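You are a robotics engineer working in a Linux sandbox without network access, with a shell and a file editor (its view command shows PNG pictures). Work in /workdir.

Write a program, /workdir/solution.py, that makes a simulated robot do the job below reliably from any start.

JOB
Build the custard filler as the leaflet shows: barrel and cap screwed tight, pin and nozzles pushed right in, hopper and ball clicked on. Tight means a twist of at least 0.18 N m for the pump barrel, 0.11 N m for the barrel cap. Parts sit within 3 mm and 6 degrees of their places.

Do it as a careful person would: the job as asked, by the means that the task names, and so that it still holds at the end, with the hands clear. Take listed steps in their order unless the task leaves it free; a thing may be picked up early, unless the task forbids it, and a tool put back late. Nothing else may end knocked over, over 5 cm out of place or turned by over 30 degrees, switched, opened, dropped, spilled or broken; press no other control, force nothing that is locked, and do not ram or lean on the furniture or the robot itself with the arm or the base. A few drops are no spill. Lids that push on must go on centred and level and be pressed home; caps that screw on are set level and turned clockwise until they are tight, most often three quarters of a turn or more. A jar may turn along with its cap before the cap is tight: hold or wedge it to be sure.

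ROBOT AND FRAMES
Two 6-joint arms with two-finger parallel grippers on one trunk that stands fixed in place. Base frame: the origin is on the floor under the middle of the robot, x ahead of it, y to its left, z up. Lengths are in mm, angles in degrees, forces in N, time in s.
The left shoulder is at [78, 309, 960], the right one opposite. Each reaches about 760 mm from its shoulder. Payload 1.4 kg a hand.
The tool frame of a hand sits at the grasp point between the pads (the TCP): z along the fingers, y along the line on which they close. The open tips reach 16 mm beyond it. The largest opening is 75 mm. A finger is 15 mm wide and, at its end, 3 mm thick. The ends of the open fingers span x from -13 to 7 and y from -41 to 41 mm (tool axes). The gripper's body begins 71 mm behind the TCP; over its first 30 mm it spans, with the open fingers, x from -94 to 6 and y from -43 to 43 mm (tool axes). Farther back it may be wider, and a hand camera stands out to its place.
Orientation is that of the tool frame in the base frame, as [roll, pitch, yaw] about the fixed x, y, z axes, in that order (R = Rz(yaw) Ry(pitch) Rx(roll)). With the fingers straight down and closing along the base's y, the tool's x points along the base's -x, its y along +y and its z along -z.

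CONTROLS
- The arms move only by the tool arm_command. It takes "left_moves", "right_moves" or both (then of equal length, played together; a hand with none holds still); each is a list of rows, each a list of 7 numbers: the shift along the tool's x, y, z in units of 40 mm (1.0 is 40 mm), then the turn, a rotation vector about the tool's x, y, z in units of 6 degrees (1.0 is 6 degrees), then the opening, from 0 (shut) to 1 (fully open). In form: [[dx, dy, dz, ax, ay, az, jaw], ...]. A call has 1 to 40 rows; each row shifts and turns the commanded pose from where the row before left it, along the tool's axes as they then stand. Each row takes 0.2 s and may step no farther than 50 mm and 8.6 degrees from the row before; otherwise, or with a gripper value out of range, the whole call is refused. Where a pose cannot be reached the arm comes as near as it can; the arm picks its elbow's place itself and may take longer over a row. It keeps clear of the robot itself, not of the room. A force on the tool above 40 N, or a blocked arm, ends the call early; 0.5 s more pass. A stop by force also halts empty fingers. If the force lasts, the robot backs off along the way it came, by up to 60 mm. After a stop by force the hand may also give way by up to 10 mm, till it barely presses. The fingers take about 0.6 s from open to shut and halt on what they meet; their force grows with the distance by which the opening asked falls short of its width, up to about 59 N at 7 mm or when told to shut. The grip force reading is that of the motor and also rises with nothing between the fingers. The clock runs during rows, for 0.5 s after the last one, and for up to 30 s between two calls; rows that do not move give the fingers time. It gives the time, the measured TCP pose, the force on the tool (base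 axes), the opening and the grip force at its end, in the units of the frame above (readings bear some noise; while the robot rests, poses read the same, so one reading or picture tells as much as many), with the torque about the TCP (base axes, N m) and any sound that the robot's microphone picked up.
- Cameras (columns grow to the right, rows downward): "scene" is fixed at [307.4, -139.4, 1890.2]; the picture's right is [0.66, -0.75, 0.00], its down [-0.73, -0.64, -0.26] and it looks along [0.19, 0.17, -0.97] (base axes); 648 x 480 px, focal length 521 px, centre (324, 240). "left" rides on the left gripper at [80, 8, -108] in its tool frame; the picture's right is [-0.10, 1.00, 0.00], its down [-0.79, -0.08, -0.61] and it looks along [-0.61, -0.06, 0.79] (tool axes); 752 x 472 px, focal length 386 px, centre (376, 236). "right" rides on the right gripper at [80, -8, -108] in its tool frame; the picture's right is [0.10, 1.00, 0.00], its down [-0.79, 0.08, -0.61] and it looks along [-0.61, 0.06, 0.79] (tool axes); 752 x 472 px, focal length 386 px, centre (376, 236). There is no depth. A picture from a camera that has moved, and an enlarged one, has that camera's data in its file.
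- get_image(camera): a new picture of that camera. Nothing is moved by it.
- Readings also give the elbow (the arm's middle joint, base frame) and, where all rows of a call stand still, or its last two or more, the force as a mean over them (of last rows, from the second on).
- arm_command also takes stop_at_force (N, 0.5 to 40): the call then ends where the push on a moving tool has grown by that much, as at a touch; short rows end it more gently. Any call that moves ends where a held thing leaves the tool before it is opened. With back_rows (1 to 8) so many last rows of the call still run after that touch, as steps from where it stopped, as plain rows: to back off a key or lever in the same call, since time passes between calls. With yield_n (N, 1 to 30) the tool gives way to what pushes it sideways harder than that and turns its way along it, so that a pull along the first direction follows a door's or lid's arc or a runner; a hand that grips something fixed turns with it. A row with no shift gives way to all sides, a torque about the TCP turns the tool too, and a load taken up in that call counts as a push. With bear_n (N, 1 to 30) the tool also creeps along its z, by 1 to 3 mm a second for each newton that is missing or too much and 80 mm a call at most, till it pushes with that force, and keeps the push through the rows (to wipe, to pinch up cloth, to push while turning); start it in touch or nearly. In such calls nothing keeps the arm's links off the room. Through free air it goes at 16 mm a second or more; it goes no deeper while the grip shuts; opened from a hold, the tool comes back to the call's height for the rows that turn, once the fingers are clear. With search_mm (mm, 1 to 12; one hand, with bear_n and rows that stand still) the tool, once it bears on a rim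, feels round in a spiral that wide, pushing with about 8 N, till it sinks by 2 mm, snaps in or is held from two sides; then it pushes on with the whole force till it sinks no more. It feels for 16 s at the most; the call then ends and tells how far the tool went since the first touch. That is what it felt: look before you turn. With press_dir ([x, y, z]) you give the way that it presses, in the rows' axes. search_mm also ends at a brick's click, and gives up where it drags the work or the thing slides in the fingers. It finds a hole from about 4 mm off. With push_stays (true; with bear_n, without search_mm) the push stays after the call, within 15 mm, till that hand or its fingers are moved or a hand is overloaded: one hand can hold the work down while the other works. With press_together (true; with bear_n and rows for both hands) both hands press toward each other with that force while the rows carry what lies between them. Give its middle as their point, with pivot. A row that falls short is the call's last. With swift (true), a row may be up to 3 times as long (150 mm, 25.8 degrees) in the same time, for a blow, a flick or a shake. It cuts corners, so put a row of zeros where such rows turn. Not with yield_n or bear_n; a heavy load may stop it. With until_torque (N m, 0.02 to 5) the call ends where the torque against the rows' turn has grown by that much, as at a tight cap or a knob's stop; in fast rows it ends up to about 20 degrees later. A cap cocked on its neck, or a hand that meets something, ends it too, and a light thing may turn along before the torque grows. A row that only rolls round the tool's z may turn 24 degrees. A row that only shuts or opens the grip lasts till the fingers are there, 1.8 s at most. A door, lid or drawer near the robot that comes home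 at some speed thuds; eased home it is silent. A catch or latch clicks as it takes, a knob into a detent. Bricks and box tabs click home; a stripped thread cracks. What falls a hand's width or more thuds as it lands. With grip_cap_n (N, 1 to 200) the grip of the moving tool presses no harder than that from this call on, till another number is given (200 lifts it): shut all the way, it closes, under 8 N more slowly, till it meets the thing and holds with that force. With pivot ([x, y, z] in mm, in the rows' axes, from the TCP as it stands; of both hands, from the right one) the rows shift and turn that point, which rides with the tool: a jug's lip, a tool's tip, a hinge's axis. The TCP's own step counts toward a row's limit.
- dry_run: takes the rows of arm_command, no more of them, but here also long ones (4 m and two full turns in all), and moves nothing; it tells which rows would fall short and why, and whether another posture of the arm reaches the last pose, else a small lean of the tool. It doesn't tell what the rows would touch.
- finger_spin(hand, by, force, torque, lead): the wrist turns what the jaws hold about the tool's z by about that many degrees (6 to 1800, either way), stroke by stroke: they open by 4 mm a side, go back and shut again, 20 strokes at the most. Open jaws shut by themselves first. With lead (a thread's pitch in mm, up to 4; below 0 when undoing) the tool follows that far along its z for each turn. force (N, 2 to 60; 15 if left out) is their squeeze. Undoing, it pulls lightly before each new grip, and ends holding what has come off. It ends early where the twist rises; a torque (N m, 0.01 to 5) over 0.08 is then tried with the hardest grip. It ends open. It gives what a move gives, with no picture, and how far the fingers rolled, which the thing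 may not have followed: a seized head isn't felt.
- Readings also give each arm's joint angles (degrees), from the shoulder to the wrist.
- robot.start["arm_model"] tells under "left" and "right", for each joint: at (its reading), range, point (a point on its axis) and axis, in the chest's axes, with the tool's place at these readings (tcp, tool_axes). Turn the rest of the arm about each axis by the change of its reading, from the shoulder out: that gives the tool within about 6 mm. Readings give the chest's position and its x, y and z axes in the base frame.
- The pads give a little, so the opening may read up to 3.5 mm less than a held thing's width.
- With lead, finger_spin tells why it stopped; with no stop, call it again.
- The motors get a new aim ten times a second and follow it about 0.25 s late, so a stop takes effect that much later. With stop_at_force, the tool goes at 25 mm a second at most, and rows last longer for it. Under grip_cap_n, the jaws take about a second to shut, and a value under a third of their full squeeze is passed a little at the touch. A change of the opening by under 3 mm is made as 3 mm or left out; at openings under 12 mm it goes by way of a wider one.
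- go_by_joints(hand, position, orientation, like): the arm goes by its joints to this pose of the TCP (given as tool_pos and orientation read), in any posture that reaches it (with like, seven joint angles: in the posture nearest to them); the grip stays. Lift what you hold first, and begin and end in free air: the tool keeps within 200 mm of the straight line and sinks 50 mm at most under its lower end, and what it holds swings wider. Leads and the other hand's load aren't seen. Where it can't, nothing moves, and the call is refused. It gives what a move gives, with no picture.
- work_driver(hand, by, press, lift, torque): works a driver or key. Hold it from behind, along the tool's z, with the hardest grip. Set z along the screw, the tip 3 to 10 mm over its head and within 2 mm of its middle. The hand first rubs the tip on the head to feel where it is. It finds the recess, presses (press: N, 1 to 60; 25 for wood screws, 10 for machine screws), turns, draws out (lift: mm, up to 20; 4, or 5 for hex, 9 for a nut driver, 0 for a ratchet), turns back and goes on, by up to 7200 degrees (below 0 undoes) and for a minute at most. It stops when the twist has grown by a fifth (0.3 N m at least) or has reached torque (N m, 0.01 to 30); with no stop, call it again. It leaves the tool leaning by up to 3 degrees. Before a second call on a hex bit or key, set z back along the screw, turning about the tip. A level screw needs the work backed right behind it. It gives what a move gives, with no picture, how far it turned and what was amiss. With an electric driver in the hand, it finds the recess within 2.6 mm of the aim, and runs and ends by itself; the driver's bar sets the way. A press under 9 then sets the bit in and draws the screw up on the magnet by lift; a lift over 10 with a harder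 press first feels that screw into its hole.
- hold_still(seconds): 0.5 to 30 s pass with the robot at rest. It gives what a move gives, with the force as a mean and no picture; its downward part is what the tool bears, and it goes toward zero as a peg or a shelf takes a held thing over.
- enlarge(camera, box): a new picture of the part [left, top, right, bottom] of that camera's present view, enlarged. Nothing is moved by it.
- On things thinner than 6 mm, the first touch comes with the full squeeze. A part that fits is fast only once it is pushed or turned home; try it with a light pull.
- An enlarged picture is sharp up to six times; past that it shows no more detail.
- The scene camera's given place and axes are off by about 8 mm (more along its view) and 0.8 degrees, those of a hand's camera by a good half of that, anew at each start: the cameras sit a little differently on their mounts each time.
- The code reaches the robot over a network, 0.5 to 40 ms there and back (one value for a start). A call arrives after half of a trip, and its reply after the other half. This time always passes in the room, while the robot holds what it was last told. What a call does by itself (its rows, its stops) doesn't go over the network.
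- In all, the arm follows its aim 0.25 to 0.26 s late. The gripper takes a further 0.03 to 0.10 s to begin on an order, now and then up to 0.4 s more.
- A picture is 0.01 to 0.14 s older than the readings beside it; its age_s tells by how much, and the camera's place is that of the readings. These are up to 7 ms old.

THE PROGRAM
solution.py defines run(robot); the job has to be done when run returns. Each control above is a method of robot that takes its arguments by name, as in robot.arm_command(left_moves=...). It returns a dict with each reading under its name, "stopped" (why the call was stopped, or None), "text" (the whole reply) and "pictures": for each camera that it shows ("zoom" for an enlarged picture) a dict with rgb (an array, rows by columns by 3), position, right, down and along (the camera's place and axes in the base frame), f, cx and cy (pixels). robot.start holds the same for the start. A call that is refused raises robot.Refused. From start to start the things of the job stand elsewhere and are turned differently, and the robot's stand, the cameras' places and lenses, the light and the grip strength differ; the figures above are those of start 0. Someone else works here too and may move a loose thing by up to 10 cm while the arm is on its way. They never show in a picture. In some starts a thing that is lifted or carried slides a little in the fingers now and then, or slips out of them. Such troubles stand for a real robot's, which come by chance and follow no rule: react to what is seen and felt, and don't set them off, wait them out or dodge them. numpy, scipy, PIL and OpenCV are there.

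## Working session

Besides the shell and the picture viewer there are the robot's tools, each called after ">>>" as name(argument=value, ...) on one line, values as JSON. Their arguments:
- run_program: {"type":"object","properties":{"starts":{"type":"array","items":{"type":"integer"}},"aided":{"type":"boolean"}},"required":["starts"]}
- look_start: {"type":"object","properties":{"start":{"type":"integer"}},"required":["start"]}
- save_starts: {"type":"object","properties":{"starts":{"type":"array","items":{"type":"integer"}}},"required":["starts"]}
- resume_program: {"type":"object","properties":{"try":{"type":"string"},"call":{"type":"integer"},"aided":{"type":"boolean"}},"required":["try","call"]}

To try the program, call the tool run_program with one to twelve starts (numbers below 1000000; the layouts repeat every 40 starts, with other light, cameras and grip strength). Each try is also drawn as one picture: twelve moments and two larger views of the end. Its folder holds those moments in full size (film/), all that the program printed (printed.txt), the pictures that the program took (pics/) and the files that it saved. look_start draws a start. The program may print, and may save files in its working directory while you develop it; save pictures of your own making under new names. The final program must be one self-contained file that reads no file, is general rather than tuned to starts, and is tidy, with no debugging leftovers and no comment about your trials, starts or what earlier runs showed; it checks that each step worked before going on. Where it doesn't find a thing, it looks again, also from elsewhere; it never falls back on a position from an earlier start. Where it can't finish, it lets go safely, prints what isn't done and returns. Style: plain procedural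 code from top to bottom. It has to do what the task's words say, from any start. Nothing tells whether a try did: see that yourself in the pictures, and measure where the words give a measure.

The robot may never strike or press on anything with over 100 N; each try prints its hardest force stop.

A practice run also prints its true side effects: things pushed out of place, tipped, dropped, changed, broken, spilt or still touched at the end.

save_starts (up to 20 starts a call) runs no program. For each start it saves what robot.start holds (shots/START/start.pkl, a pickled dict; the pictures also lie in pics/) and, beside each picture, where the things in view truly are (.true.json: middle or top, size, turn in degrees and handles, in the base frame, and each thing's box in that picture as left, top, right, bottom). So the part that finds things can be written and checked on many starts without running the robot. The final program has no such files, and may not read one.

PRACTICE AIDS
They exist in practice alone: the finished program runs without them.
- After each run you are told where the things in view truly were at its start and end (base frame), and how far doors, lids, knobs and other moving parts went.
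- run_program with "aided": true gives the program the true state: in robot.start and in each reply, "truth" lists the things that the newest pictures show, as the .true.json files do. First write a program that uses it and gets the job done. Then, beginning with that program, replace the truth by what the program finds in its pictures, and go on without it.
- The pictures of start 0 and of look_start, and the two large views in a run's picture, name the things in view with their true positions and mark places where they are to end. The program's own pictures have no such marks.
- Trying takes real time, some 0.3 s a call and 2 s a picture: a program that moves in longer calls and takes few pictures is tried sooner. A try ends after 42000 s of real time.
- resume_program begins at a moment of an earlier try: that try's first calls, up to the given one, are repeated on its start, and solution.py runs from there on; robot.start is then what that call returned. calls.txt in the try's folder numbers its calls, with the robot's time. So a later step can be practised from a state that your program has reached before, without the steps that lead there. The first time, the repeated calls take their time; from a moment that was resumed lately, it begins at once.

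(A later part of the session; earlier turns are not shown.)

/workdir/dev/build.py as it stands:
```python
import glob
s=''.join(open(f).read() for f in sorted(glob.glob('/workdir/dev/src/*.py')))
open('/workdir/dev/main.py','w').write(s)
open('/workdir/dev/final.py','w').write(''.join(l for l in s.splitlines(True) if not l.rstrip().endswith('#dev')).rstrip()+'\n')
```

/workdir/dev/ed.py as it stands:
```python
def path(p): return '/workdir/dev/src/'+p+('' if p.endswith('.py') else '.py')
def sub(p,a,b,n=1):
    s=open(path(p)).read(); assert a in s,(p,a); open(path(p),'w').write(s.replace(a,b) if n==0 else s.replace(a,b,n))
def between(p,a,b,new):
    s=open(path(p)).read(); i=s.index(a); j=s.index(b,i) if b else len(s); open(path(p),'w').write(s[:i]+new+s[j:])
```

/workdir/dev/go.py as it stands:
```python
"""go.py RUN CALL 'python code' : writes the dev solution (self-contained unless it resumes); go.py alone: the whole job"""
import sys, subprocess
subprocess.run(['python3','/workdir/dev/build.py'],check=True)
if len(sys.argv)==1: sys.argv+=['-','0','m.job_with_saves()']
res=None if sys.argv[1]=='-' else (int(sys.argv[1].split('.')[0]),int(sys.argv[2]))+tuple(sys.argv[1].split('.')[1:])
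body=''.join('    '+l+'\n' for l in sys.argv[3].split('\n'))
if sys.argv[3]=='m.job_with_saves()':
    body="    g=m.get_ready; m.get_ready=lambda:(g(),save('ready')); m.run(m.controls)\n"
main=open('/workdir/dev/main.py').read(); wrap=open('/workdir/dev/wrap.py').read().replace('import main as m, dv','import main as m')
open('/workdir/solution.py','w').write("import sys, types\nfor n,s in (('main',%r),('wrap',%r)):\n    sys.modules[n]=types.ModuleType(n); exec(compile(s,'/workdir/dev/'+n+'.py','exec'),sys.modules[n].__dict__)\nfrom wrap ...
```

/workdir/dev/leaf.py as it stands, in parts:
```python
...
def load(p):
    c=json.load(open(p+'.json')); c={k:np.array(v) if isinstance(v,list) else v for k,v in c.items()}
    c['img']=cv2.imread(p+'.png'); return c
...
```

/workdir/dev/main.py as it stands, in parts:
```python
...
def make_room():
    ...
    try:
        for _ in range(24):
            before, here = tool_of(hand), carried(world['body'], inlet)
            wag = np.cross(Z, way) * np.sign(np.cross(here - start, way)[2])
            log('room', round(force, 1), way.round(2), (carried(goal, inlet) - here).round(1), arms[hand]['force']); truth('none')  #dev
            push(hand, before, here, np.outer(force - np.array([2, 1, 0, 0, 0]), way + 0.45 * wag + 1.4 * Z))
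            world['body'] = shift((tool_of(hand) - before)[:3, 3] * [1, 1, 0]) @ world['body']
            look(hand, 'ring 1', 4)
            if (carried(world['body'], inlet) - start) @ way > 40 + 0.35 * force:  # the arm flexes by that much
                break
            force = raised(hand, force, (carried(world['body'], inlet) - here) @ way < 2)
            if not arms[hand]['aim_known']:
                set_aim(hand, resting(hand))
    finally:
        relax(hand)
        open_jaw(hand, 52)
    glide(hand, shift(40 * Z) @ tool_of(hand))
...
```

```bash
cd /workdir; R=$(ls -d runs/*_start44 | tail -1); echo $R; grep -E "room|TRUTH|STOPPED" $R/dev.txt | cut -c1-160 | sed 's/.*TRUTH body/T/' | paste - - | tail -28; cd dev; python3 go.py; ls -la ../solution.py
```

```text
runs/081_start44
[98 154s r35] room 8 [0.97 0.26 0.  ] [43.7  7.2  0.1] [-1.32 -0.6  -0.09]	T [392.0, -331.0, 855.0] -137.0 0 []
[102 157s r42] room 8 [0.97 0.26 0.  ] [40.   8.2 -2.8] [-14.82   0.27 -11.76]	T [392.0, -331.0, 855.0] -137.0 0 []
[106 160s r49] room 9 [0.97 0.26 0.  ] [39.5  8.8 -2.9] [-13.38   0.99 -12.19]	T [393.0, -331.0, 855.0] -137.0 0 []
[110 163s r57] room 10 [0.97 0.26 0.  ] [37.8  9.7 -3.1] [-13.59   0.74 -12.93]	T [394.0, -332.0, 855.0] -137.0 0 []
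[114 166s r65] room 10 [0.97 0.26 0.  ] [33.9 12.3 -3.6] [-12.16   0.8  -13.49]	T [397.0, -332.0, 855.0] -138.0 0 []
[118 170s r73] room 11 [0.97 0.26 0.  ] [34.2  9.2 -3.4] [-11.86  -6.7  -13.17]	T [397.0, -332.0, 855.0] -138.0 0 []
[122 173s r80] room 12 [0.97 0.26 0.  ] [33.6  8.  -3.7] [-12.39  -7.91 -15.06]	T [397.0, -332.0, 855.0] -138.0 0 []
[126 176s r87] room 12 [0.97 0.26 0.  ] [25.2 15.5 -5.3] [-12.56   0.04 -17.07]	T [404.0, -334.0, 855.0] -141.0 0 []
[130 179s r95] room 13 [0.97 0.26 0.  ] [25.8  9.4 -4.4] [-10.79  -7.47 -15.62]	T [404.0, -331.0, 855.0] -139.0 0 []
[134 182s r103] room 13 [0.97 0.26 0.  ] [24.3  3.6 -4.8] [-11.58  -7.19 -16.45]	T [406.0, -327.0, 855.0] -138.0 0 []
[138 186s r111] room 12.7 [0.97 0.26 0.  ] [ 9.4 16.5 -6.6] [-12.41  -1.19 -19.3 ]	T [418.0, -332.0, 856.0] -143.0 0 []
[142 189s r119] room 12.6 [0.97 0.26 0.  ] [ 7.5  4.4 -5.2] [-11.31  -6.64 -17.87]	T [421.0, -324.0, 855.0] -140.0 0 []
[146 192s r126] room 12.4 [0.97 0.26 0.  ] [ 4.6 -3.9 -5. ] [-12.12  -7.12 -17.41]	T [425.0, -318.0, 855.0] -139.0 0 []
[156 201s r144] room [-0.6  0.5  0.3 -0.6  0.5 -6.3] 0.42089657423134413	T [439.0, -322.0, 855.0] -143.0 0 []
[156 201s r144] STATE room	
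-rw-r--r-- 1 agent agent 127191 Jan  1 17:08 ../solution.py
```

```bash
cd /workdir/dev; python3 - <<'E'
from ed import *
sub('h_job',"@ way > 40 + 0.35 * force:  # the arm flexes by that much","@ way > 34 + 0.35 * force:  # the arm flexes under the pull")
E
python3 go.py; cp -r src src_v17; cat sm.sh lg.sh
```

```text
#!/bin/bash
# sm.sh RUN : one-line timeline and the troubles of each start of a run
for d in /workdir/runs/$(printf %03d $1)_start*; do echo "== $(basename $d)"; 
grep "STATE" $d/dev.txt | grep -v "entered\|trouble\|STATE set" | sed 's/\[\([0-9]*\) \([0-9]*\)s r[0-9]*\] STATE \(.*\)/\3@\1/' | tr '\n' ' '; echo
grep "TROUBLE\|STOPPED\|Error\|thud\|crack\|Trouble:" $d/dev.txt | cut -c1-140; tail -1 $d/dev.txt | cut -c1-24; done
#!/bin/bash
# lg.sh RUN [grep -v pattern]
cat /workdir/runs/$(printf %03d ${1%.*})_start$( [[ $1 == *.* ]] && echo ${1#*.} || echo '*')/dev.txt | grep -v "${2:-    glide}" | sed 's/ r[0-9]*\]/]/; s/  */ /g; s/\[ /[/g; s/ \]/]/g'
```

>>> run_program(starts=[20,21,22,23,24,25,26,27])

```text
start 20: the simulator could not run this start; take another

start 21: the program ran to its end; ended at 1875 s after 1302 calls; force stops 0; side effects: none; picture: runs/082_start21/film.png
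truly, at the start (base frame, mm): filler body middle [500.0, 31.0, 855.0], turned -89.0 degrees; valve cone middle [412.0, 277.0, 764.0], turned -89.0 degrees; seal ring middle [411.0, 437.0, 763.0], turned -89.0 degrees; valve cone middle [413.0, 217.0, 764.0], turned -89.0 degrees; seal ring middle [412.0, 352.0, 763.0], turned -89.0 degrees; return spring middle [552.0, -161.0, 767.0], turned -89.0 degrees; piston middle [503.0, 248.0, 788.0], turned -89.0 degrees; dose collar middle [553.0, -231.0, 759.0], turned -89.0 degrees; pump handle middle [639.0, -341.0, 776.0], turned -89.0 degrees; pivot pin middle [457.0, -317.0, 772.0], turned -89.0 degrees; drip catcher middle [638.0, -190.0, 761.0], turned -89.0 degrees; filling nozzle middle [452.0, -173.0, 772.0], turned -89.0 degrees; filling nozzle middle [453.0, -243.0, 772.0], turned -89.0 degrees; hopper top middle [612.0, 269.0, 767.0], turned -89.0 degrees; pump barrel middle [501.0, 428.0, 789.0], turned -89.0 degrees; barrel cap middle [502.0, 338.0, 761.0], turned -89.0 degrees
truly, at the end (base frame, mm): filler body middle [504.0, 31.0, 855.0], turned -89.0 degrees; valve cone middle [549.0, -35.0, 834.0], turned -24.0 degrees; seal ring middle [547.0, 114.0, 818.0], turned -136.0 degrees; seal ring middle [550.0, -37.0, 818.0], turned -60.0 degrees; return spring middle [549.0, -36.0, 849.0], turned -48.0 degrees; piston middle [550.0, -36.0, 900.0], turned -106.0 degrees; dose collar middle [550.0, -37.0, 912.0], turned -120.0 degrees; pump handle middle [551.0, -25.0, 953.0], turned -89.0 degrees; pivot pin middle [546.0, 33.0, 945.0], turned -89.0 degrees; drip catcher middle [459.0, -27.0, 773.0], turned -89.0 degrees; filling nozzle middle [476.0, -52.0, 796.0], turned -89.0 degrees; filling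 nozzle middle [475.0, -2.0, 796.0], turned -89.0 degrees; hopper top middle [549.0, 113.0, 938.0], turned -107.0 degrees; pump barrel middle [550.0, -36.0, 859.0], turned -93.0 degrees; barrel cap middle [550.0, -36.0, 896.0], turned -143.0 degrees; ball grip middle [552.0, -85.0, 968.0], turned -66.0 degrees
The custard filler is built.

start 22: the program ran to its end; ended at 2363 s after 1540 calls; force stops 0; side effects: none; picture: runs/082_start22/film.png
truly, at the start (base frame, mm): filler body middle [388.0, -323.0, 855.0], turned -135.0 degrees; valve cone middle [503.0, -88.0, 764.0], turned -135.0 degrees; seal ring middle [616.0, 25.0, 763.0], turned -135.0 degrees; valve cone middle [460.0, -130.0, 764.0], turned -135.0 degrees; seal ring middle [556.0, -35.0, 763.0], turned -135.0 degrees; return spring middle [287.0, -495.0, 767.0], turned -135.0 degrees; piston middle [545.0, -173.0, 788.0], turned -135.0 degrees; dose collar middle [238.0, -544.0, 759.0], turned -135.0 degrees; pump handle middle [220.0, -683.0, 776.0], turned -135.0 degrees; pivot pin middle [109.0, -536.0, 772.0], turned -135.0 degrees; drip catcher middle [326.0, -576.0, 761.0], turned -135.0 degrees; filling nozzle middle [209.0, -431.0, 772.0], turned -135.0 degrees; filling nozzle middle [160.0, -481.0, 772.0], turned -135.0 degrees; hopper top middle [637.0, -236.0, 767.0], turned -135.0 degrees; pump barrel middle [672.0, -45.0, 789.0], turned -135.0 degrees; barrel cap middle [609.0, -109.0, 761.0], turned -135.0 degrees
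truly, at the end (base frame, mm): filler body middle [423.0, -315.0, 855.0], turned -138.0 degrees; valve cone middle [403.0, -393.0, 834.0], turned 112.0 degrees; seal ring middle [403.0, -394.0, 818.0], turned -137.0 degrees; seal ring middle [515.0, -295.0, 818.0], turned 175.0 degrees; return spring middle [403.0, -395.0, 849.0], turned -26.0 degrees; piston middle [403.0, -395.0, 900.0], turned -178.0 degrees; dose collar middle [403.0, -395.0, 912.0], turned -106.0 degrees; pump handle middle [412.0, -387.0, 953.0], turned -138.0 degrees; pivot pin middle [453.0, -345.0, 945.0], turned -138.0 degrees; drip catcher middle [351.0, -319.0, 773.0], turned -138.0 degrees; filling nozzle middle [342.0, -349.0, 796.0], turned -138.0 degrees; filling nozzle middle [380.0, -315.0, 796.0], turned -138.0 degrees; hopper top middle [514.0, -295.0, 938.0], turned -156.0 degrees; pump barrel middle [403.0, -394.0, 859.0], turned -136.0 degrees; barrel cap middle [403.0, -394.0, 896.0], turned -141.0 degrees; ball grip middle [368.0, -426.0, 968.0], turned -41.0 degrees
The custard filler is built.

start 23: the simulator could not run this start; take another

start 24: the simulator could not run this start; take another

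start 25: the simulator could not run this start; take another

start 26: the program ran to its end; ended at 1965 s after 1391 calls; force stops 0; side effects: none; picture: runs/082_start26/film.png
truly, at the start (base frame, mm): filler body middle [515.0, 42.0, 855.0], turned -89.0 degrees; valve cone middle [427.0, 289.0, 764.0], turned -89.0 degrees; seal ring middle [425.0, 449.0, 763.0], turned -89.0 degrees; valve cone middle [428.0, 229.0, 764.0], turned -89.0 degrees; seal ring middle [426.0, 364.0, 763.0], turned -89.0 degrees; return spring middle [567.0, -150.0, 767.0], turned -89.0 degrees; piston middle [518.0, 260.0, 788.0], turned -89.0 degrees; dose collar middle [568.0, -220.0, 759.0], turned -89.0 degrees; pump handle middle [654.0, -329.0, 776.0], turned -89.0 degrees; pivot pin middle [472.0, -306.0, 772.0], turned -89.0 degrees; drip catcher middle [653.0, -179.0, 761.0], turned -89.0 degrees; filling nozzle middle [467.0, -161.0, 772.0], turned -89.0 degrees; filling nozzle middle [468.0, -231.0, 772.0], turned -89.0 degrees; hopper top middle [627.0, 281.0, 767.0], turned -89.0 degrees; pump barrel middle [515.0, 440.0, 789.0], turned -89.0 degrees; barrel cap middle [516.0, 350.0, 761.0], turned -89.0 degrees
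truly, at the end (base frame, mm): filler body middle [519.0, 42.0, 855.0], turned -89.0 degrees; seal ring middle [565.0, -24.0, 818.0], turned -92.0 degrees; valve cone middle [564.0, -24.0, 834.0], turned -117.0 degrees; seal ring middle [563.0, 126.0, 818.0], turned -120.0 degrees; return spring middle [566.0, -23.0, 849.0], turned -83.0 degrees; piston middle [564.0, -24.0, 900.0], turned -112.0 degrees; dose collar middle [564.0, -24.0, 912.0], turned -126.0 degrees; pump handle middle [565.0, -14.0, 953.0], turned -89.0 degrees; pivot pin middle [560.0, 45.0, 945.0], turned -89.0 degrees; drip catcher middle [473.0, -15.0, 773.0], turned -88.0 degrees; filling nozzle middle [491.0, -41.0, 796.0], turned -89.0 degrees; filling nozzle middle [490.0, 9.0, 796.0], turned -89.0 degrees; hopper top middle [564.0, 125.0, 938.0], turned -118.0 degrees; pump barrel middle [565.0, -25.0, 859.0], turned -116.0 degrees; barrel cap middle [565.0, -25.0, 896.0], turned -103.0 degrees; ball grip middle [566.0, -74.0, 968.0], turned -65.0 degrees
The custard filler is built.

start 27: the program ran to its end; ended at 1563 s after 1086 calls; force stops 0; side effects: cf body is still touched; cf lever is still touched; cf nozzle0 is still touched; picture: runs/082_start27/film.png
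truly, at the start (base frame, mm): filler body middle [464.0, 93.0, 855.0], turned -90.0 degrees; valve cone middle [378.0, 340.0, 764.0], turned -90.0 degrees; seal ring middle [377.0, 500.0, 763.0], turned -90.0 degrees; valve cone middle [378.0, 280.0, 764.0], turned -90.0 degrees; seal ring middle [378.0, 415.0, 763.0], turned -90.0 degrees; return spring middle [515.0, -99.0, 767.0], turned -90.0 degrees; piston middle [468.0, 311.0, 788.0], turned -90.0 degrees; dose collar middle [516.0, -169.0, 759.0], turned -90.0 degrees; pump handle middle [601.0, -279.0, 776.0], turned -90.0 degrees; pivot pin middle [419.0, -255.0, 772.0], turned -90.0 degrees; drip catcher middle [601.0, -129.0, 761.0], turned -90.0 degrees; filling nozzle middle [415.0, -110.0, 772.0], turned -90.0 degrees; filling nozzle middle [416.0, -180.0, 772.0], turned -90.0 degrees; hopper top middle [578.0, 331.0, 767.0], turned -90.0 degrees; pump barrel middle [467.0, 491.0, 789.0], turned -90.0 degrees; barrel cap middle [468.0, 401.0, 761.0], turned -90.0 degrees
truly, at the end (base frame, mm): filler body middle [467.0, 93.0, 855.0], turned -90.0 degrees; valve cone middle [511.0, 26.0, 834.0], turned -17.0 degrees; seal ring middle [512.0, 175.0, 818.0], turned -129.0 degrees; valve cone middle [510.0, 176.0, 834.0], turned -121.0 degrees; seal ring middle [511.0, 26.0, 818.0], turned -64.0 degrees; return spring middle [512.0, 25.0, 849.0], turned -71.0 degrees; piston middle [513.0, 26.0, 900.0], turned -103.0 degrees; dose collar middle [513.0, 26.0, 912.0], turned -124.0 degrees; pump handle middle [512.0, 37.0, 953.0], turned -90.0 degrees; pivot pin middle [508.0, 96.0, 945.0], turned -90.0 degrees; drip catcher middle [421.0, 36.0, 773.0], turned -90.0 degrees; filling nozzle middle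 [438.0, 61.0, 796.0], turned -90.0 degrees; filling nozzle middle [417.0, -180.0, 772.0], turned -90.0 degrees; hopper top middle [580.0, 331.0, 767.0], turned -90.0 degrees; pump barrel middle [512.0, 26.0, 859.0], turned -81.0 degrees; barrel cap middle [512.0, 26.0, 896.0], turned -103.0 degrees
Stopped: it found no way there; nothing moved.
Not done: nozzle 1, nozzle 2, hopper, lid.
```

```bash
cd /workdir/dev; ls ../runs | grep 082; ./sm.sh 82; free -m; dmesg 2>/dev/null | tail -5
```

```text
082_start20
082_start21
082_start22
082_start23
082_start24
082_start25
082_start26
082_start27
== 082_start20

[75 108s r137]   search 
== 082_start21
ready@76 ring 1@116 ring 2@156 cone 1@194 cone 2@240 barrel@420 spring@460 piston@509 cap@716 collar@758 handle@805 pin@929 ball@980 tray@1027 nozzle 1@1130 nozzle 2@1199 hopper@1249 lid@1298 
[1301 1871s r4545]     g
== 082_start22
ready@91 room@181 ring 1@219 ring 2@278 cone 1@316 cone 2@366 barrel@523 spring@566 piston@608 cap@784 collar@836 handle@880 pin@985 ball@1029 tray@1077 nozzle 1@1170 nozzle 2@1336 hopper@1479 lid@1536 
[1391 2144s r4875] TROUBLE the body is not to be seen from the seat of the hopper 
[1403 2170s r4904] TROUBLE the body is not to be seen from the seat of the hopper 
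[1539 2360s r5148]     g
== 082_start23

[76 109s r121]   search 
== 082_start24

[83 125s r136]   search 
== 082_start25

[76 105s r119]   search 
== 082_start26
ready@76 ring 1@161 ring 2@206 cone 1@245 cone 2@295 barrel@490 spring@530 piston@597 cap@787 collar@827 handle@883 pin@1026 ball@1076 tray@1146 nozzle 1@1215 nozzle 2@1284 hopper@1331 lid@1387 
[974 1356s r3440] TROUBLE the pin does not sit right 
[1390 1960s r4643]     g
== 082_start27
ready@93 ring 1@131 ring 2@192 cone 1@230 cone 2@269 barrel@455 spring@492 piston@534 cap@721 collar@760 handle@807 pin@913 ball@959 tray@1003 
[1073 1556s r3959] TROUBLE it found no way there; nothing moved 
[1074 1557s r3964] TROUBLE it found no way there; nothing moved 
[1075 1558s r3968] TROUBLE it found no way there; nothing moved 
[1076 1559s r3972] TROUBLE it found no way there; nothing moved 
[1077 1561s r3976] TROUBLE it found no way there; nothing moved 
[1078 1562s r3980] TROUBLE it found no way there; nothing moved 
[1078 1562s r3980] STATE
               total        used        free      shared  buff/cache   available
Mem:            3984         347        3663          13         195        3637
Swap:              0           0           0
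```

```bash
cd /workdir/dev; ./lg.sh 82.27 "  fit\|runup\|trim" | awk -F'[][ ]' '$2>=1040' | cut -c1-200 | head -60; tail -12 ../runs/082_start27/calls.txt | cut -c1-250; cat ../runs/082_start20/printed.txt | tail -5; tail -2 ../runs/082_start20/dev.txt | cut -c1-200
```

```text
[1042 1501s] look nozzle 1 [-0.1 -20. -0.2 -0.6 -0.9 0.8] verr 
[1042 1501s] PUSH 4 [-0.1 -20. -0.2 -0.6 -0.9 0.8] [-5.06 -0.13 1.51] 31
[1043 1507s] rock [-1.3 -18.4 0.3 -0.2 -0.4 0.4]
[1046 1508s] look nozzle 1 [-0.2 -18.6 -0. -0.3 -0.4 0.4] verr 
[1046 1508s] PUSH 8 [-0.2 -18.6 -0. -0.3 -0.4 0.4] [-8.57 -0.13 0.89] 30
[1047 1514s] rock [-0.7 -16.1 0.5 0. -0.1 0.2]
[1050 1515s] look nozzle 1 [-0.1 -16.6 0.1 -0.1 -0.2 0.2] verr 
[1050 1515s] PUSH 12 [-0.1 -16.6 0.1 -0.1 -0.2 0.2] [-12.19 -1.25 0.48] 30
[1051 1521s] rock [-0.2 -10.8 0.5 0.5 0.2 -0.1]
[1054 1522s] look nozzle 1 [-0.2 -10.8 -0.1 0.3 0.1 -0.1] verr 
[1054 1522s] PUSH 16 [-0.2 -10.8 -0.1 0.3 0.1 -0.1] [-13.91 -0.7 -1.72] 31
[1055 1528s] rock [0.3 -5.7 0.2 0.5 0.1 -0.3]
[1058 1529s] look nozzle 1 [-0.2 -6.1 -0. 0.2 0.2 -0.1] verr 
[1058 1529s] PUSH 16 [-0.2 -6.1 -0. 0.2 0.2 -0.1] [-14.49 -1.08 -1.77] 30
[1059 1535s] rock [-0. -1. 0. 0.5 0.2 -0.2]
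[1062 1537s] look nozzle 1 [-0. -1.1 -0.1 0.3 0.2 -0.] verr 
[1062 1537s] PUSH 16 [-0. -1.1 -0.1 0.3 0.2 -0.] [-14.65 -1.28 -2.04] 30
[1063 1543s] rock [0.1 1. -0.4 0.1 -0.2 0.1]
[1066 1544s] look nozzle 1 [-0.2 0.2 0. -0.2 -0.1 0.] verr 
[1066 1544s] PUSH 16 [-0.2 0.2 0. -0.2 -0.1 0.] [-16.85 -1.34 -0.19] 29
[1067 1550s] rock [-0.3 0.4 -0. -0.2 -0.1 0.]
[1070 1551s] look nozzle 1 [-0.1 0.6 -0.2 -0. -0.2 0.1] verr 
[1070 1551s] PUSH 16 [-0.1 0.6 -0.2 -0. -0.2 0.1] [-17.79 -1.96 0.6] 28
[1073 1556s] glide [0. -0.6 -6. 6.6 0. 0.] err [-0. -0.6 -5.96 6.57 -0. -0.] aim-read [-0.1 -1.98 -5.97 6.53 -0.03 0.03] 
[1073 1556s] RESYNC [-0.1 -2. -6. 6.5 -0. 0.]
[1073 1556s] TROUBLE it found no way there; nothing moved 
[1073 1556s] STATE trouble
[1074 1557s] TROUBLE it found no way there; nothing moved 
[1074 1557s] STATE trouble
[1075 1558s] TROUBLE it found no way there; nothing moved 
[1075 1558s] STATE trouble
[1076 1559s] TROUBLE it found no way there; nothing moved 
[1076 1559s] STATE trouble
[1077 1561s] TROUBLE it found no way there; nothing moved 
[1077 1561s] STATE trouble
[1078 1562s] TROUBLE it found no way there; nothing moved 
[1078 1562s] STATE trouble
1068 1551.1 s hold_still
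1069 1551.3 s get_image
1070 1551.7 s enlarge
1071 1554.0 s arm_command
1072 1555.0 s arm_command
1073 1556.0 s arm_command
1074 1557.2 s arm_command
1075 1558.3 s arm_command
1076 1559.4 s arm_command
1077 1560.6 s arm_command
1078 1561.8 s arm_command
1079 1563.0 s arm_command
[75 108s r131]   search ('pin',) 0.75 [ 3.521e+02 -1.045e+02  1.980e+01  0.000e+00  0.000e+00  3.000e-01]
[75 108s r137]   search ('nozzle 1',) 0.77 [ 2.779e+02 -7.870e+01  2.050e+01  0.000e+00  0.000e+00 -2.000e-01]
```

```bash
cd /workdir/dev; cat src/c_vision.py
```

```text
# ---------------------------------------------------------------- fitting shapes to pictures
# A picture carries its camera's pose in the base frame, and the shape of the hand that hides some of it.

def project(picture, points):
    local = carried(inverse(picture['pose']), points)
    scale = picture['f'] / np.maximum(local[..., 2:], 1e-3)
    return local[..., :2] * scale + [picture['cx'] - 0.5, picture['cy'] - 0.5]


def in_view(picture, points, blockers):
    pixels, eye = project(picture, points), picture['pose'][:3, 3]
    seen = ((pixels > 3) & (pixels < np.array(picture['rgb'].shape[1::-1]) - 4)).all(1)
    seen[seen] = ~hidden(picture['hand'], points[seen], eye, -1.2)
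    seen[seen] = ~hidden(blockers, points[seen], eye, 0.25)
    return seen


def visible_edges(picture, shape, blockers, spacing):
    """Points on the shape's edges that the picture should show, their pixels and the edges' normals there."""
    eye = picture['pose'][:3, 3]
    away = length(carried(shape[0]['frame'], shape[0]['middle']) - eye)
    points, directions = outline(shape, eye, spacing * max(away, 80) / picture['f'])
    seen = in_view(picture, points, shape + blockers)
    pixels = project(picture, points[seen])
    along = project(picture, points[seen] + 0.1 * directions[seen]) - pixels
    return points[seen], pixels, along[:, ::-1] * [-1, 1] / (length(along)[:, None] + 1e-9)


def gradients(picture):
    if 'gradients' not in picture:
        smooth = cv2.GaussianBlur(np.sqrt(picture['rgb'].astype('f4') + 20) * 24, (0, 0), 0.9)
        picture['gradients'] = [cv2.Sobel(smooth, cv2.CV_32F, k, 1 - k, scale=1 / 8) for k in (1, 0)]
        picture['grain'] = max(1.0, 2.5 * float(np.median(length(picture['gradients'][0][::4, ::4]))))
    return picture['gradients']


def edge_maps(picture, blur):
    """How much each pixel looks like an edge, for eight directions of its normal. Kept in bytes, as hundredths."""
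    if 'maps' not in picture:
        gx, gy = gradients(picture)
        xx, xy, yy = (cv2.GaussianBlur(np.einsum('ijk,ijk->ij', a, b), (0, 0), 0.7)
                      for a, b in ((gx, gx), (gx, gy), (gy, gy)))
        across = [np.sqrt(np.maximum(0, cos * cos * xx + 2 * cos * sin * xy + sin * sin * yy))
                  for angle in np.arange(8) * np.pi / 8 for cos, sin in [np.float32([np.cos(angle), np.sin(angle)])]]
        picture['maps'] = {0: [np.int8(100 * np.maximum(0, across[k] - 1.5 * across[k - 4]) / (across[k] + 2 * picture['grain']))
                               for k in range(8)]}
    maps = picture['maps']
    if blur not in maps:
        peaked = [cv2.GaussianBlur(m, (0, 0), blur) - cv2.blur(m, (int(8 * blur + 9) | 1,) * 2) for m in np.float32(maps[0])]
        maps[blur] = np.int8(np.rint(blur * np.array(peaked)).clip(-127, 127))
    return maps[blur]


def edge_score(picture, pixels, normals, blur):
    """How well edge points lie on the picture's edges; the points run along the last axis but one."""
    maps = edge_maps(picture, blur)
    way = np.rint(np.arctan2(normals[..., 1], normals[..., 0]) * 8 / np.pi).astype(int) % 8
    at = np.rint(pixels.clip(0, np.array(maps.shape[:0:-1]) - 1)).astype(int)
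    return maps[way, at[..., 1], at[..., 0]].sum(-1) / 100


def match(picture, pixels, normals, sigma):
    """For each edge point: how far along its normal the picture's edge lies, and how sure that is (0 to 1)."""
    gx, gy = gradients(picture)
    steps = np.arange(-int(3 * sigma + 2.5), int(3 * sigma + 2.5) + 1)
    nx, ny, along, across = normals[:, :1], normals[:, 1:], 0, 0
    for side in (-1.5, 0, 1.5):
        x, y = np.float32(pixels[:, :1] + steps * nx + side * ny), np.float32(pixels[:, 1:] + steps * ny - side * nx)
        a, b = cv2.remap(gx, x, y, cv2.INTER_CUBIC), cv2.remap(gy, x, y, cv2.INTER_CUBIC)
        across = across + (a * nx[..., None] + b * ny[..., None]) / 3
        along = along + (a * ny[..., None] - b * nx[..., None]) / 3
    before, here, after = (length(across)[:, k:len(steps) - 2 + k] for k in range(3))
    peak = (here > before) & (here >= after)
    offset = steps[1:-1] + np.where(peak, 0.5 * (before - after) / np.minimum(before - 2 * here + after, -1e-6), 0)
    strength = np.maximum(0, here - 1.5 * length(along)[:, 1:-1]) ** 2 / (here ** 2 + (1.5 * picture['grain']) ** 2)
    weight = peak * strength * np.sqrt(here / (here.max(1)[:, None] + 1e-6)) * np.exp(-0.5 * (offset / sigma) ** 2)
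    total = weight.sum(1)
    return (weight * offset).sum(1) / (total + 1e-9), total / (total + 0.15)


def fit(pictures, shape, guess, frame, spread, blockers=()):
    """Moves a shape from a guessed pose until its edges lie on those of the pictures.

    spread tells how far off the guess may be: shifts along the axes of frame, then turns about them.
    Gives the pose and the share of its edges that were found.
    """
    spread = np.array(spread, float)

    def moved(x):
        return frame @ twist(x * spread) @ inverse(frame)

    def linearise(x, spacing):
        views, now = [], moved(x)
        nudges = [moved(x + 0.01 * unit) @ inverse(now) for unit in np.eye(6)]
        for picture in pictures:
            points, pixels, normals = visible_edges(picture, placed(shape, now @ guess), list(blockers), spacing)
            if len(points):
                slopes = np.stack([project(picture, carried(nudge, points)) - pixels for nudge in nudges], 2) / 0.01
                views.append((picture, pixels, normals, slopes))
        return views

    rng, x = np.random.default_rng(0), np.zeros(6)
    views = linearise(x, 5)
    total = sum(len(view[1]) for view in views)
    if total < 10:
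        return guess, 0.0
    metric = sum(np.einsum('iak,ial->kl', view[3], view[3]) for view in views) / total
    size = np.sqrt(np.trace(metric))
    views = [(picture, *(array[keep] for array in arrays)) for picture, *arrays in views
             for keep in [rng.random(len(arrays[0])) < 300 / total]]

    def best(trials, blur, count):
        score = sum(edge_score(picture, pixels + (trials @ slopes.reshape(-1, 6).T).reshape(len(trials), -1, 2),
                               normals, blur) for picture, pixels, normals, slopes in views)
        return trials[np.argsort(0.0015 * (trials ** 2).sum(1) - score / min(total, 300))[:count]]

    trials = rng.normal(size=(int(np.clip(120 * size, 500, 4000)), 6)) * 1.3 * (spread > 0)
    for blur in [b for b in (6, 3, 3, 1.5, 1.5, 1.5) if b <= max(1.5, size / 2.5)]:
        trials = best(trials, blur, 25)
        scatter = np.linalg.cholesky(np.linalg.inv(metric * 6 / blur ** 2 + 3 * np.eye(6)))
        trials = np.vstack([trials, np.repeat(trials, 20, 0) + rng.normal(size=(500, 6)) @ scatter.T * (spread > 0)])
    x, quality = best(trials, 1.5, 1)[0], 0.0
    for sigma in (2.5, 1.5, 1.0, 1.0):
        stiffness, pull, weights = np.eye(6), -x, []
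        for picture, pixels, normals, slopes in linearise(x, 5):
            offset, weight = match(picture, pixels, normals, sigma)
            rows = np.einsum('ia,iak->ik', normals, slopes)
            stiffness = stiffness + 0.4 * rows.T @ (rows * weight[:, None])
            pull = pull + 0.4 * rows.T @ (weight * offset)
            weights.extend(weight)
        x, quality = x + np.linalg.solve(stiffness, pull), sum(weights) / (len(weights) + 5)
    return twist(untwist(moved(x) @ guess)), quality


def peaks(places, scores, apart, count):
    """The indices of the best places that lie some way apart."""
    found, scores = [], scores.copy()
    while len(found) < count and scores.max(initial=0) > 0:
        found.append(scores.argmax())
        scores[length(places - places[found[-1]]) < apart] = 0
    return found


def colours(picture, points):
    """The logarithms of red / green, blue / green and brightness where the picture shows the points."""
    if 'colours' not in picture:
        red, green, blue = np.log(cv2.GaussianBlur(picture['rgb'].astype('f4'), (0, 0), 1.2) + 12).transpose(2, 0, 1)
        picture['colours'] = np.dstack([red - green, blue - green, green])
    at = np.rint(project(picture, points).clip(0, np.array(picture['rgb'].shape[1::-1]) - 1)).astype(int)
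    return picture['colours'][at[..., 1], at[..., 0]]
```

```bash
cd /workdir/dev; python3 - <<'E'
import pickle,numpy as np
L=pickle.load(open('/workdir/runs/082_start27/log.pkl','rb'))
for n,name,k,r in L:
    if n in (1037,1038,1067,1071,1072,1073,1074,1075):
        print(n,name,[ (a,len(b)) for a,b in k.items() if 'moves' in a], r.get('stopped'))
        print('   ',r['text'][:900].replace('\n',' | ') if n in(1073,) else [r.get(h+'_'+x) for h in('left','right') for x in('tool_pos','orientation','force')])
E
./lg.sh 82.27 "  fit\|runup\|trim" | awk -F'[][ ]' '$2>=1003 && $2<1042' | cut -c1-150 | grep -v glide; ls ../runs/082_start27 ../runs/082_start27/film
```

```text
1037 arm_command [('left_moves', 6)] None
    [[514.0, 94.1, 963.8], [179.9, 42.8, 128.9], [1.4, 0.2, 2.2], [426.5, 49.8, 796.1], [-176.1, 42.1, -175.6], [0.5, 1.4, -1.6]]
1038 arm_command [('left_moves', 10)] None
    [[509.3, 98.1, 951.4], [-179.4, 40.7, 129.7], [1.9, -0.3, 23.8], [426.7, 50.0, 796.0], [-176.2, 42.1, -175.7], [0.0, 0.2, -1.5]]
1067 arm_command [('right_moves', 20)] None
    [[510.7, 97.9, 950.6], [-179.6, 41.0, 129.7], [0.5, -0.9, 22.8], [452.9, 49.8, 795.6], [-177.5, 44.3, -178.1], [-17.3, -2.0, 0.2]]
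1071 arm_command [('right_moves', 7)] None
    [[510.7, 97.9, 950.6], [-179.6, 41.0, 129.7], [0.2, 0.5, 23.7], [450.5, 49.8, 794.9], [-177.3, 44.0, -177.5], [-8.2, -1.0, 1.2]]
1072 arm_command [('left_moves', 7)] None
    [[510.7, 97.9, 950.6], [-179.6, 41.0, 129.7], [1.0, 0.2, 23.4], [450.5, 49.8, 794.8], [-177.3, 44.0, -177.5], [-7.9, -1.4, 1.2]]
1073 arm_command [('left_moves', 4)] None
    time: 1556.0 | left_tool_pos: [510.7, 97.9, 950.7] | left_orientation: [-179.6, 41.0, 129.7] | left_force: [0.8, -1.0, 23.7] | left_ft_torque: [-0.14, -0.19, -0.04] | left_finger_gap: 0.0 | left_grasp_force: 24.7 | left_joint angles: [19.5, 25.5, 0.0, 86.0, 31.9, 70.0, -24.3] | left_elbow: [185.9, 255.0, 1198.0] | left hand out of reach, approached as far as the arm can: row 1 (row 1: the arm would meet the other arm; short by 21.0 mm and 1.0 degrees) | right_tool_pos: [450.5, 49.8, 794.8] | right_orientation: [-177.3, 44.0, -177.5] | right_force: [-7.8, -1.3, 1.1] | right_ft_torque: [0.07, 0.0, 0.0] | right_finger_gap: 18.2 | right_grasp_force: 51.1 | right_joint angles: [49.1, 47.3, 0.0, 87.7, 13.4, 122.5, 38.3] | right_elbow: [200.1, -138.1, 1139.1] | left joints allow a turn about the tool's z of: [0.0, -110.0] | chest position: [-0.4, -0.0, 960.0] | chest axes: [[1.0, 0.0, 0.0006], [0.0, 1.0, 0.0001], [-0.0006, -0.0001, 1
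1074 arm_command [('right_moves', 1)] None
    [[510.7, 97.9, 950.7], [-179.6, 41.0, 129.7], [0.9, 0.0, 23.0], [450.5, 49.8, 794.9], [-177.2, 44.0, -177.4], [-7.3, -1.7, 0.3]]
1075 arm_command [('right_moves', 1)] None
    [[510.7, 97.9, 950.7], [-179.6, 41.0, 129.7], [-0.4, -0.1, 24.6], [450.5, 49.8, 794.9], [-177.2, 44.0, -177.4], [-7.6, -1.6, -0.7]]
[1003 1440s] look tray 
[1003 1440s] SEATED tray 0.66 [-0.5 -0.4 0.7 -0.4 -0.1 -1.6] verr 
[1003 1440s] STATE tray
[1003 1440s] grasp nozzle 1 right tilt 46 3.23 True
[1013 1454s] pick miss [-0.2 -0.1 0.7 0.1 -0. 0.4]
[1015 1457s] gap 18.5 for 19.8 [-0.8 0.2 0.9 0.1 -0.1 0.4]
[1018 1459s] pinch nozzle 1 [0.2 0.5 -0.2]
[1022 1465s] look nozzle 1 [-3.5 -64. 12.6 -0. 0.2 -0.3] verr 
[1028 1471s] look nozzle 1 [1.1 -29.3 2.7 -7.5 0.2 0.8] verr 
[1029 1475s] dip 0.0 [0.1 -19.6 3.3 -8.7 -0.8 0.7]
[1030 1476s] wipe [-0.1 -19.7 4. -8.7 -0.4 0.4]
[1031 1479s] straight [0.9 -18.6 0.5 -1. -0.7 0.7]
[1034 1480s] look nozzle 1 [0.1 -20. -0.1 -1.2 -1.1 0.8] verr 
[1034 1480s] STATE entered nozzle 1
[1038 1495s] holding 7.055682294230422 [13.5 -1.2 8.2 0.4 1.6 -0.5] [1.9 -0.3 23.8]
[1039 1500s] rock [0.2 -18.4 -0.8 -0.5 -0.8 0.6]
../runs/082_start27:
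calls.txt
dev.txt
film
film.png
fits.pkl
log.pkl
my
pics
printed.txt
solution.py
state_1003.pkl
state_1034.pkl
state_1073.pkl
state_1074.pkl
state_1075.pkl
state_1076.pkl
state_1077.pkl
state_1078.pkl
state_125.pkl
state_131.pkl
state_186.pkl
state_192.pkl
state_223.pkl
state_230.pkl
state_262.pkl
state_269.pkl
state_310.pkl
state_316.pkl
state_455.pkl
state_486.pkl
state_492.pkl
state_526.pkl
state_534.pkl
state_570.pkl
state_579.pkl
state_721.pkl
state_753.pkl
state_760.pkl
state_797.pkl
state_807.pkl
state_841.pkl
state_913.pkl
state_93.pkl
state_942.pkl
state_959.pkl
state_991.pkl

../runs/082_start27/film:
00_0s.png
01_46s.png
02_100s.png
03_163s.png
04_252s.png
05_394s.png
06_544s.png
07_709s.png
08_872s.png
09_1075s.png
10_1327s.png
11_1563s.png
```

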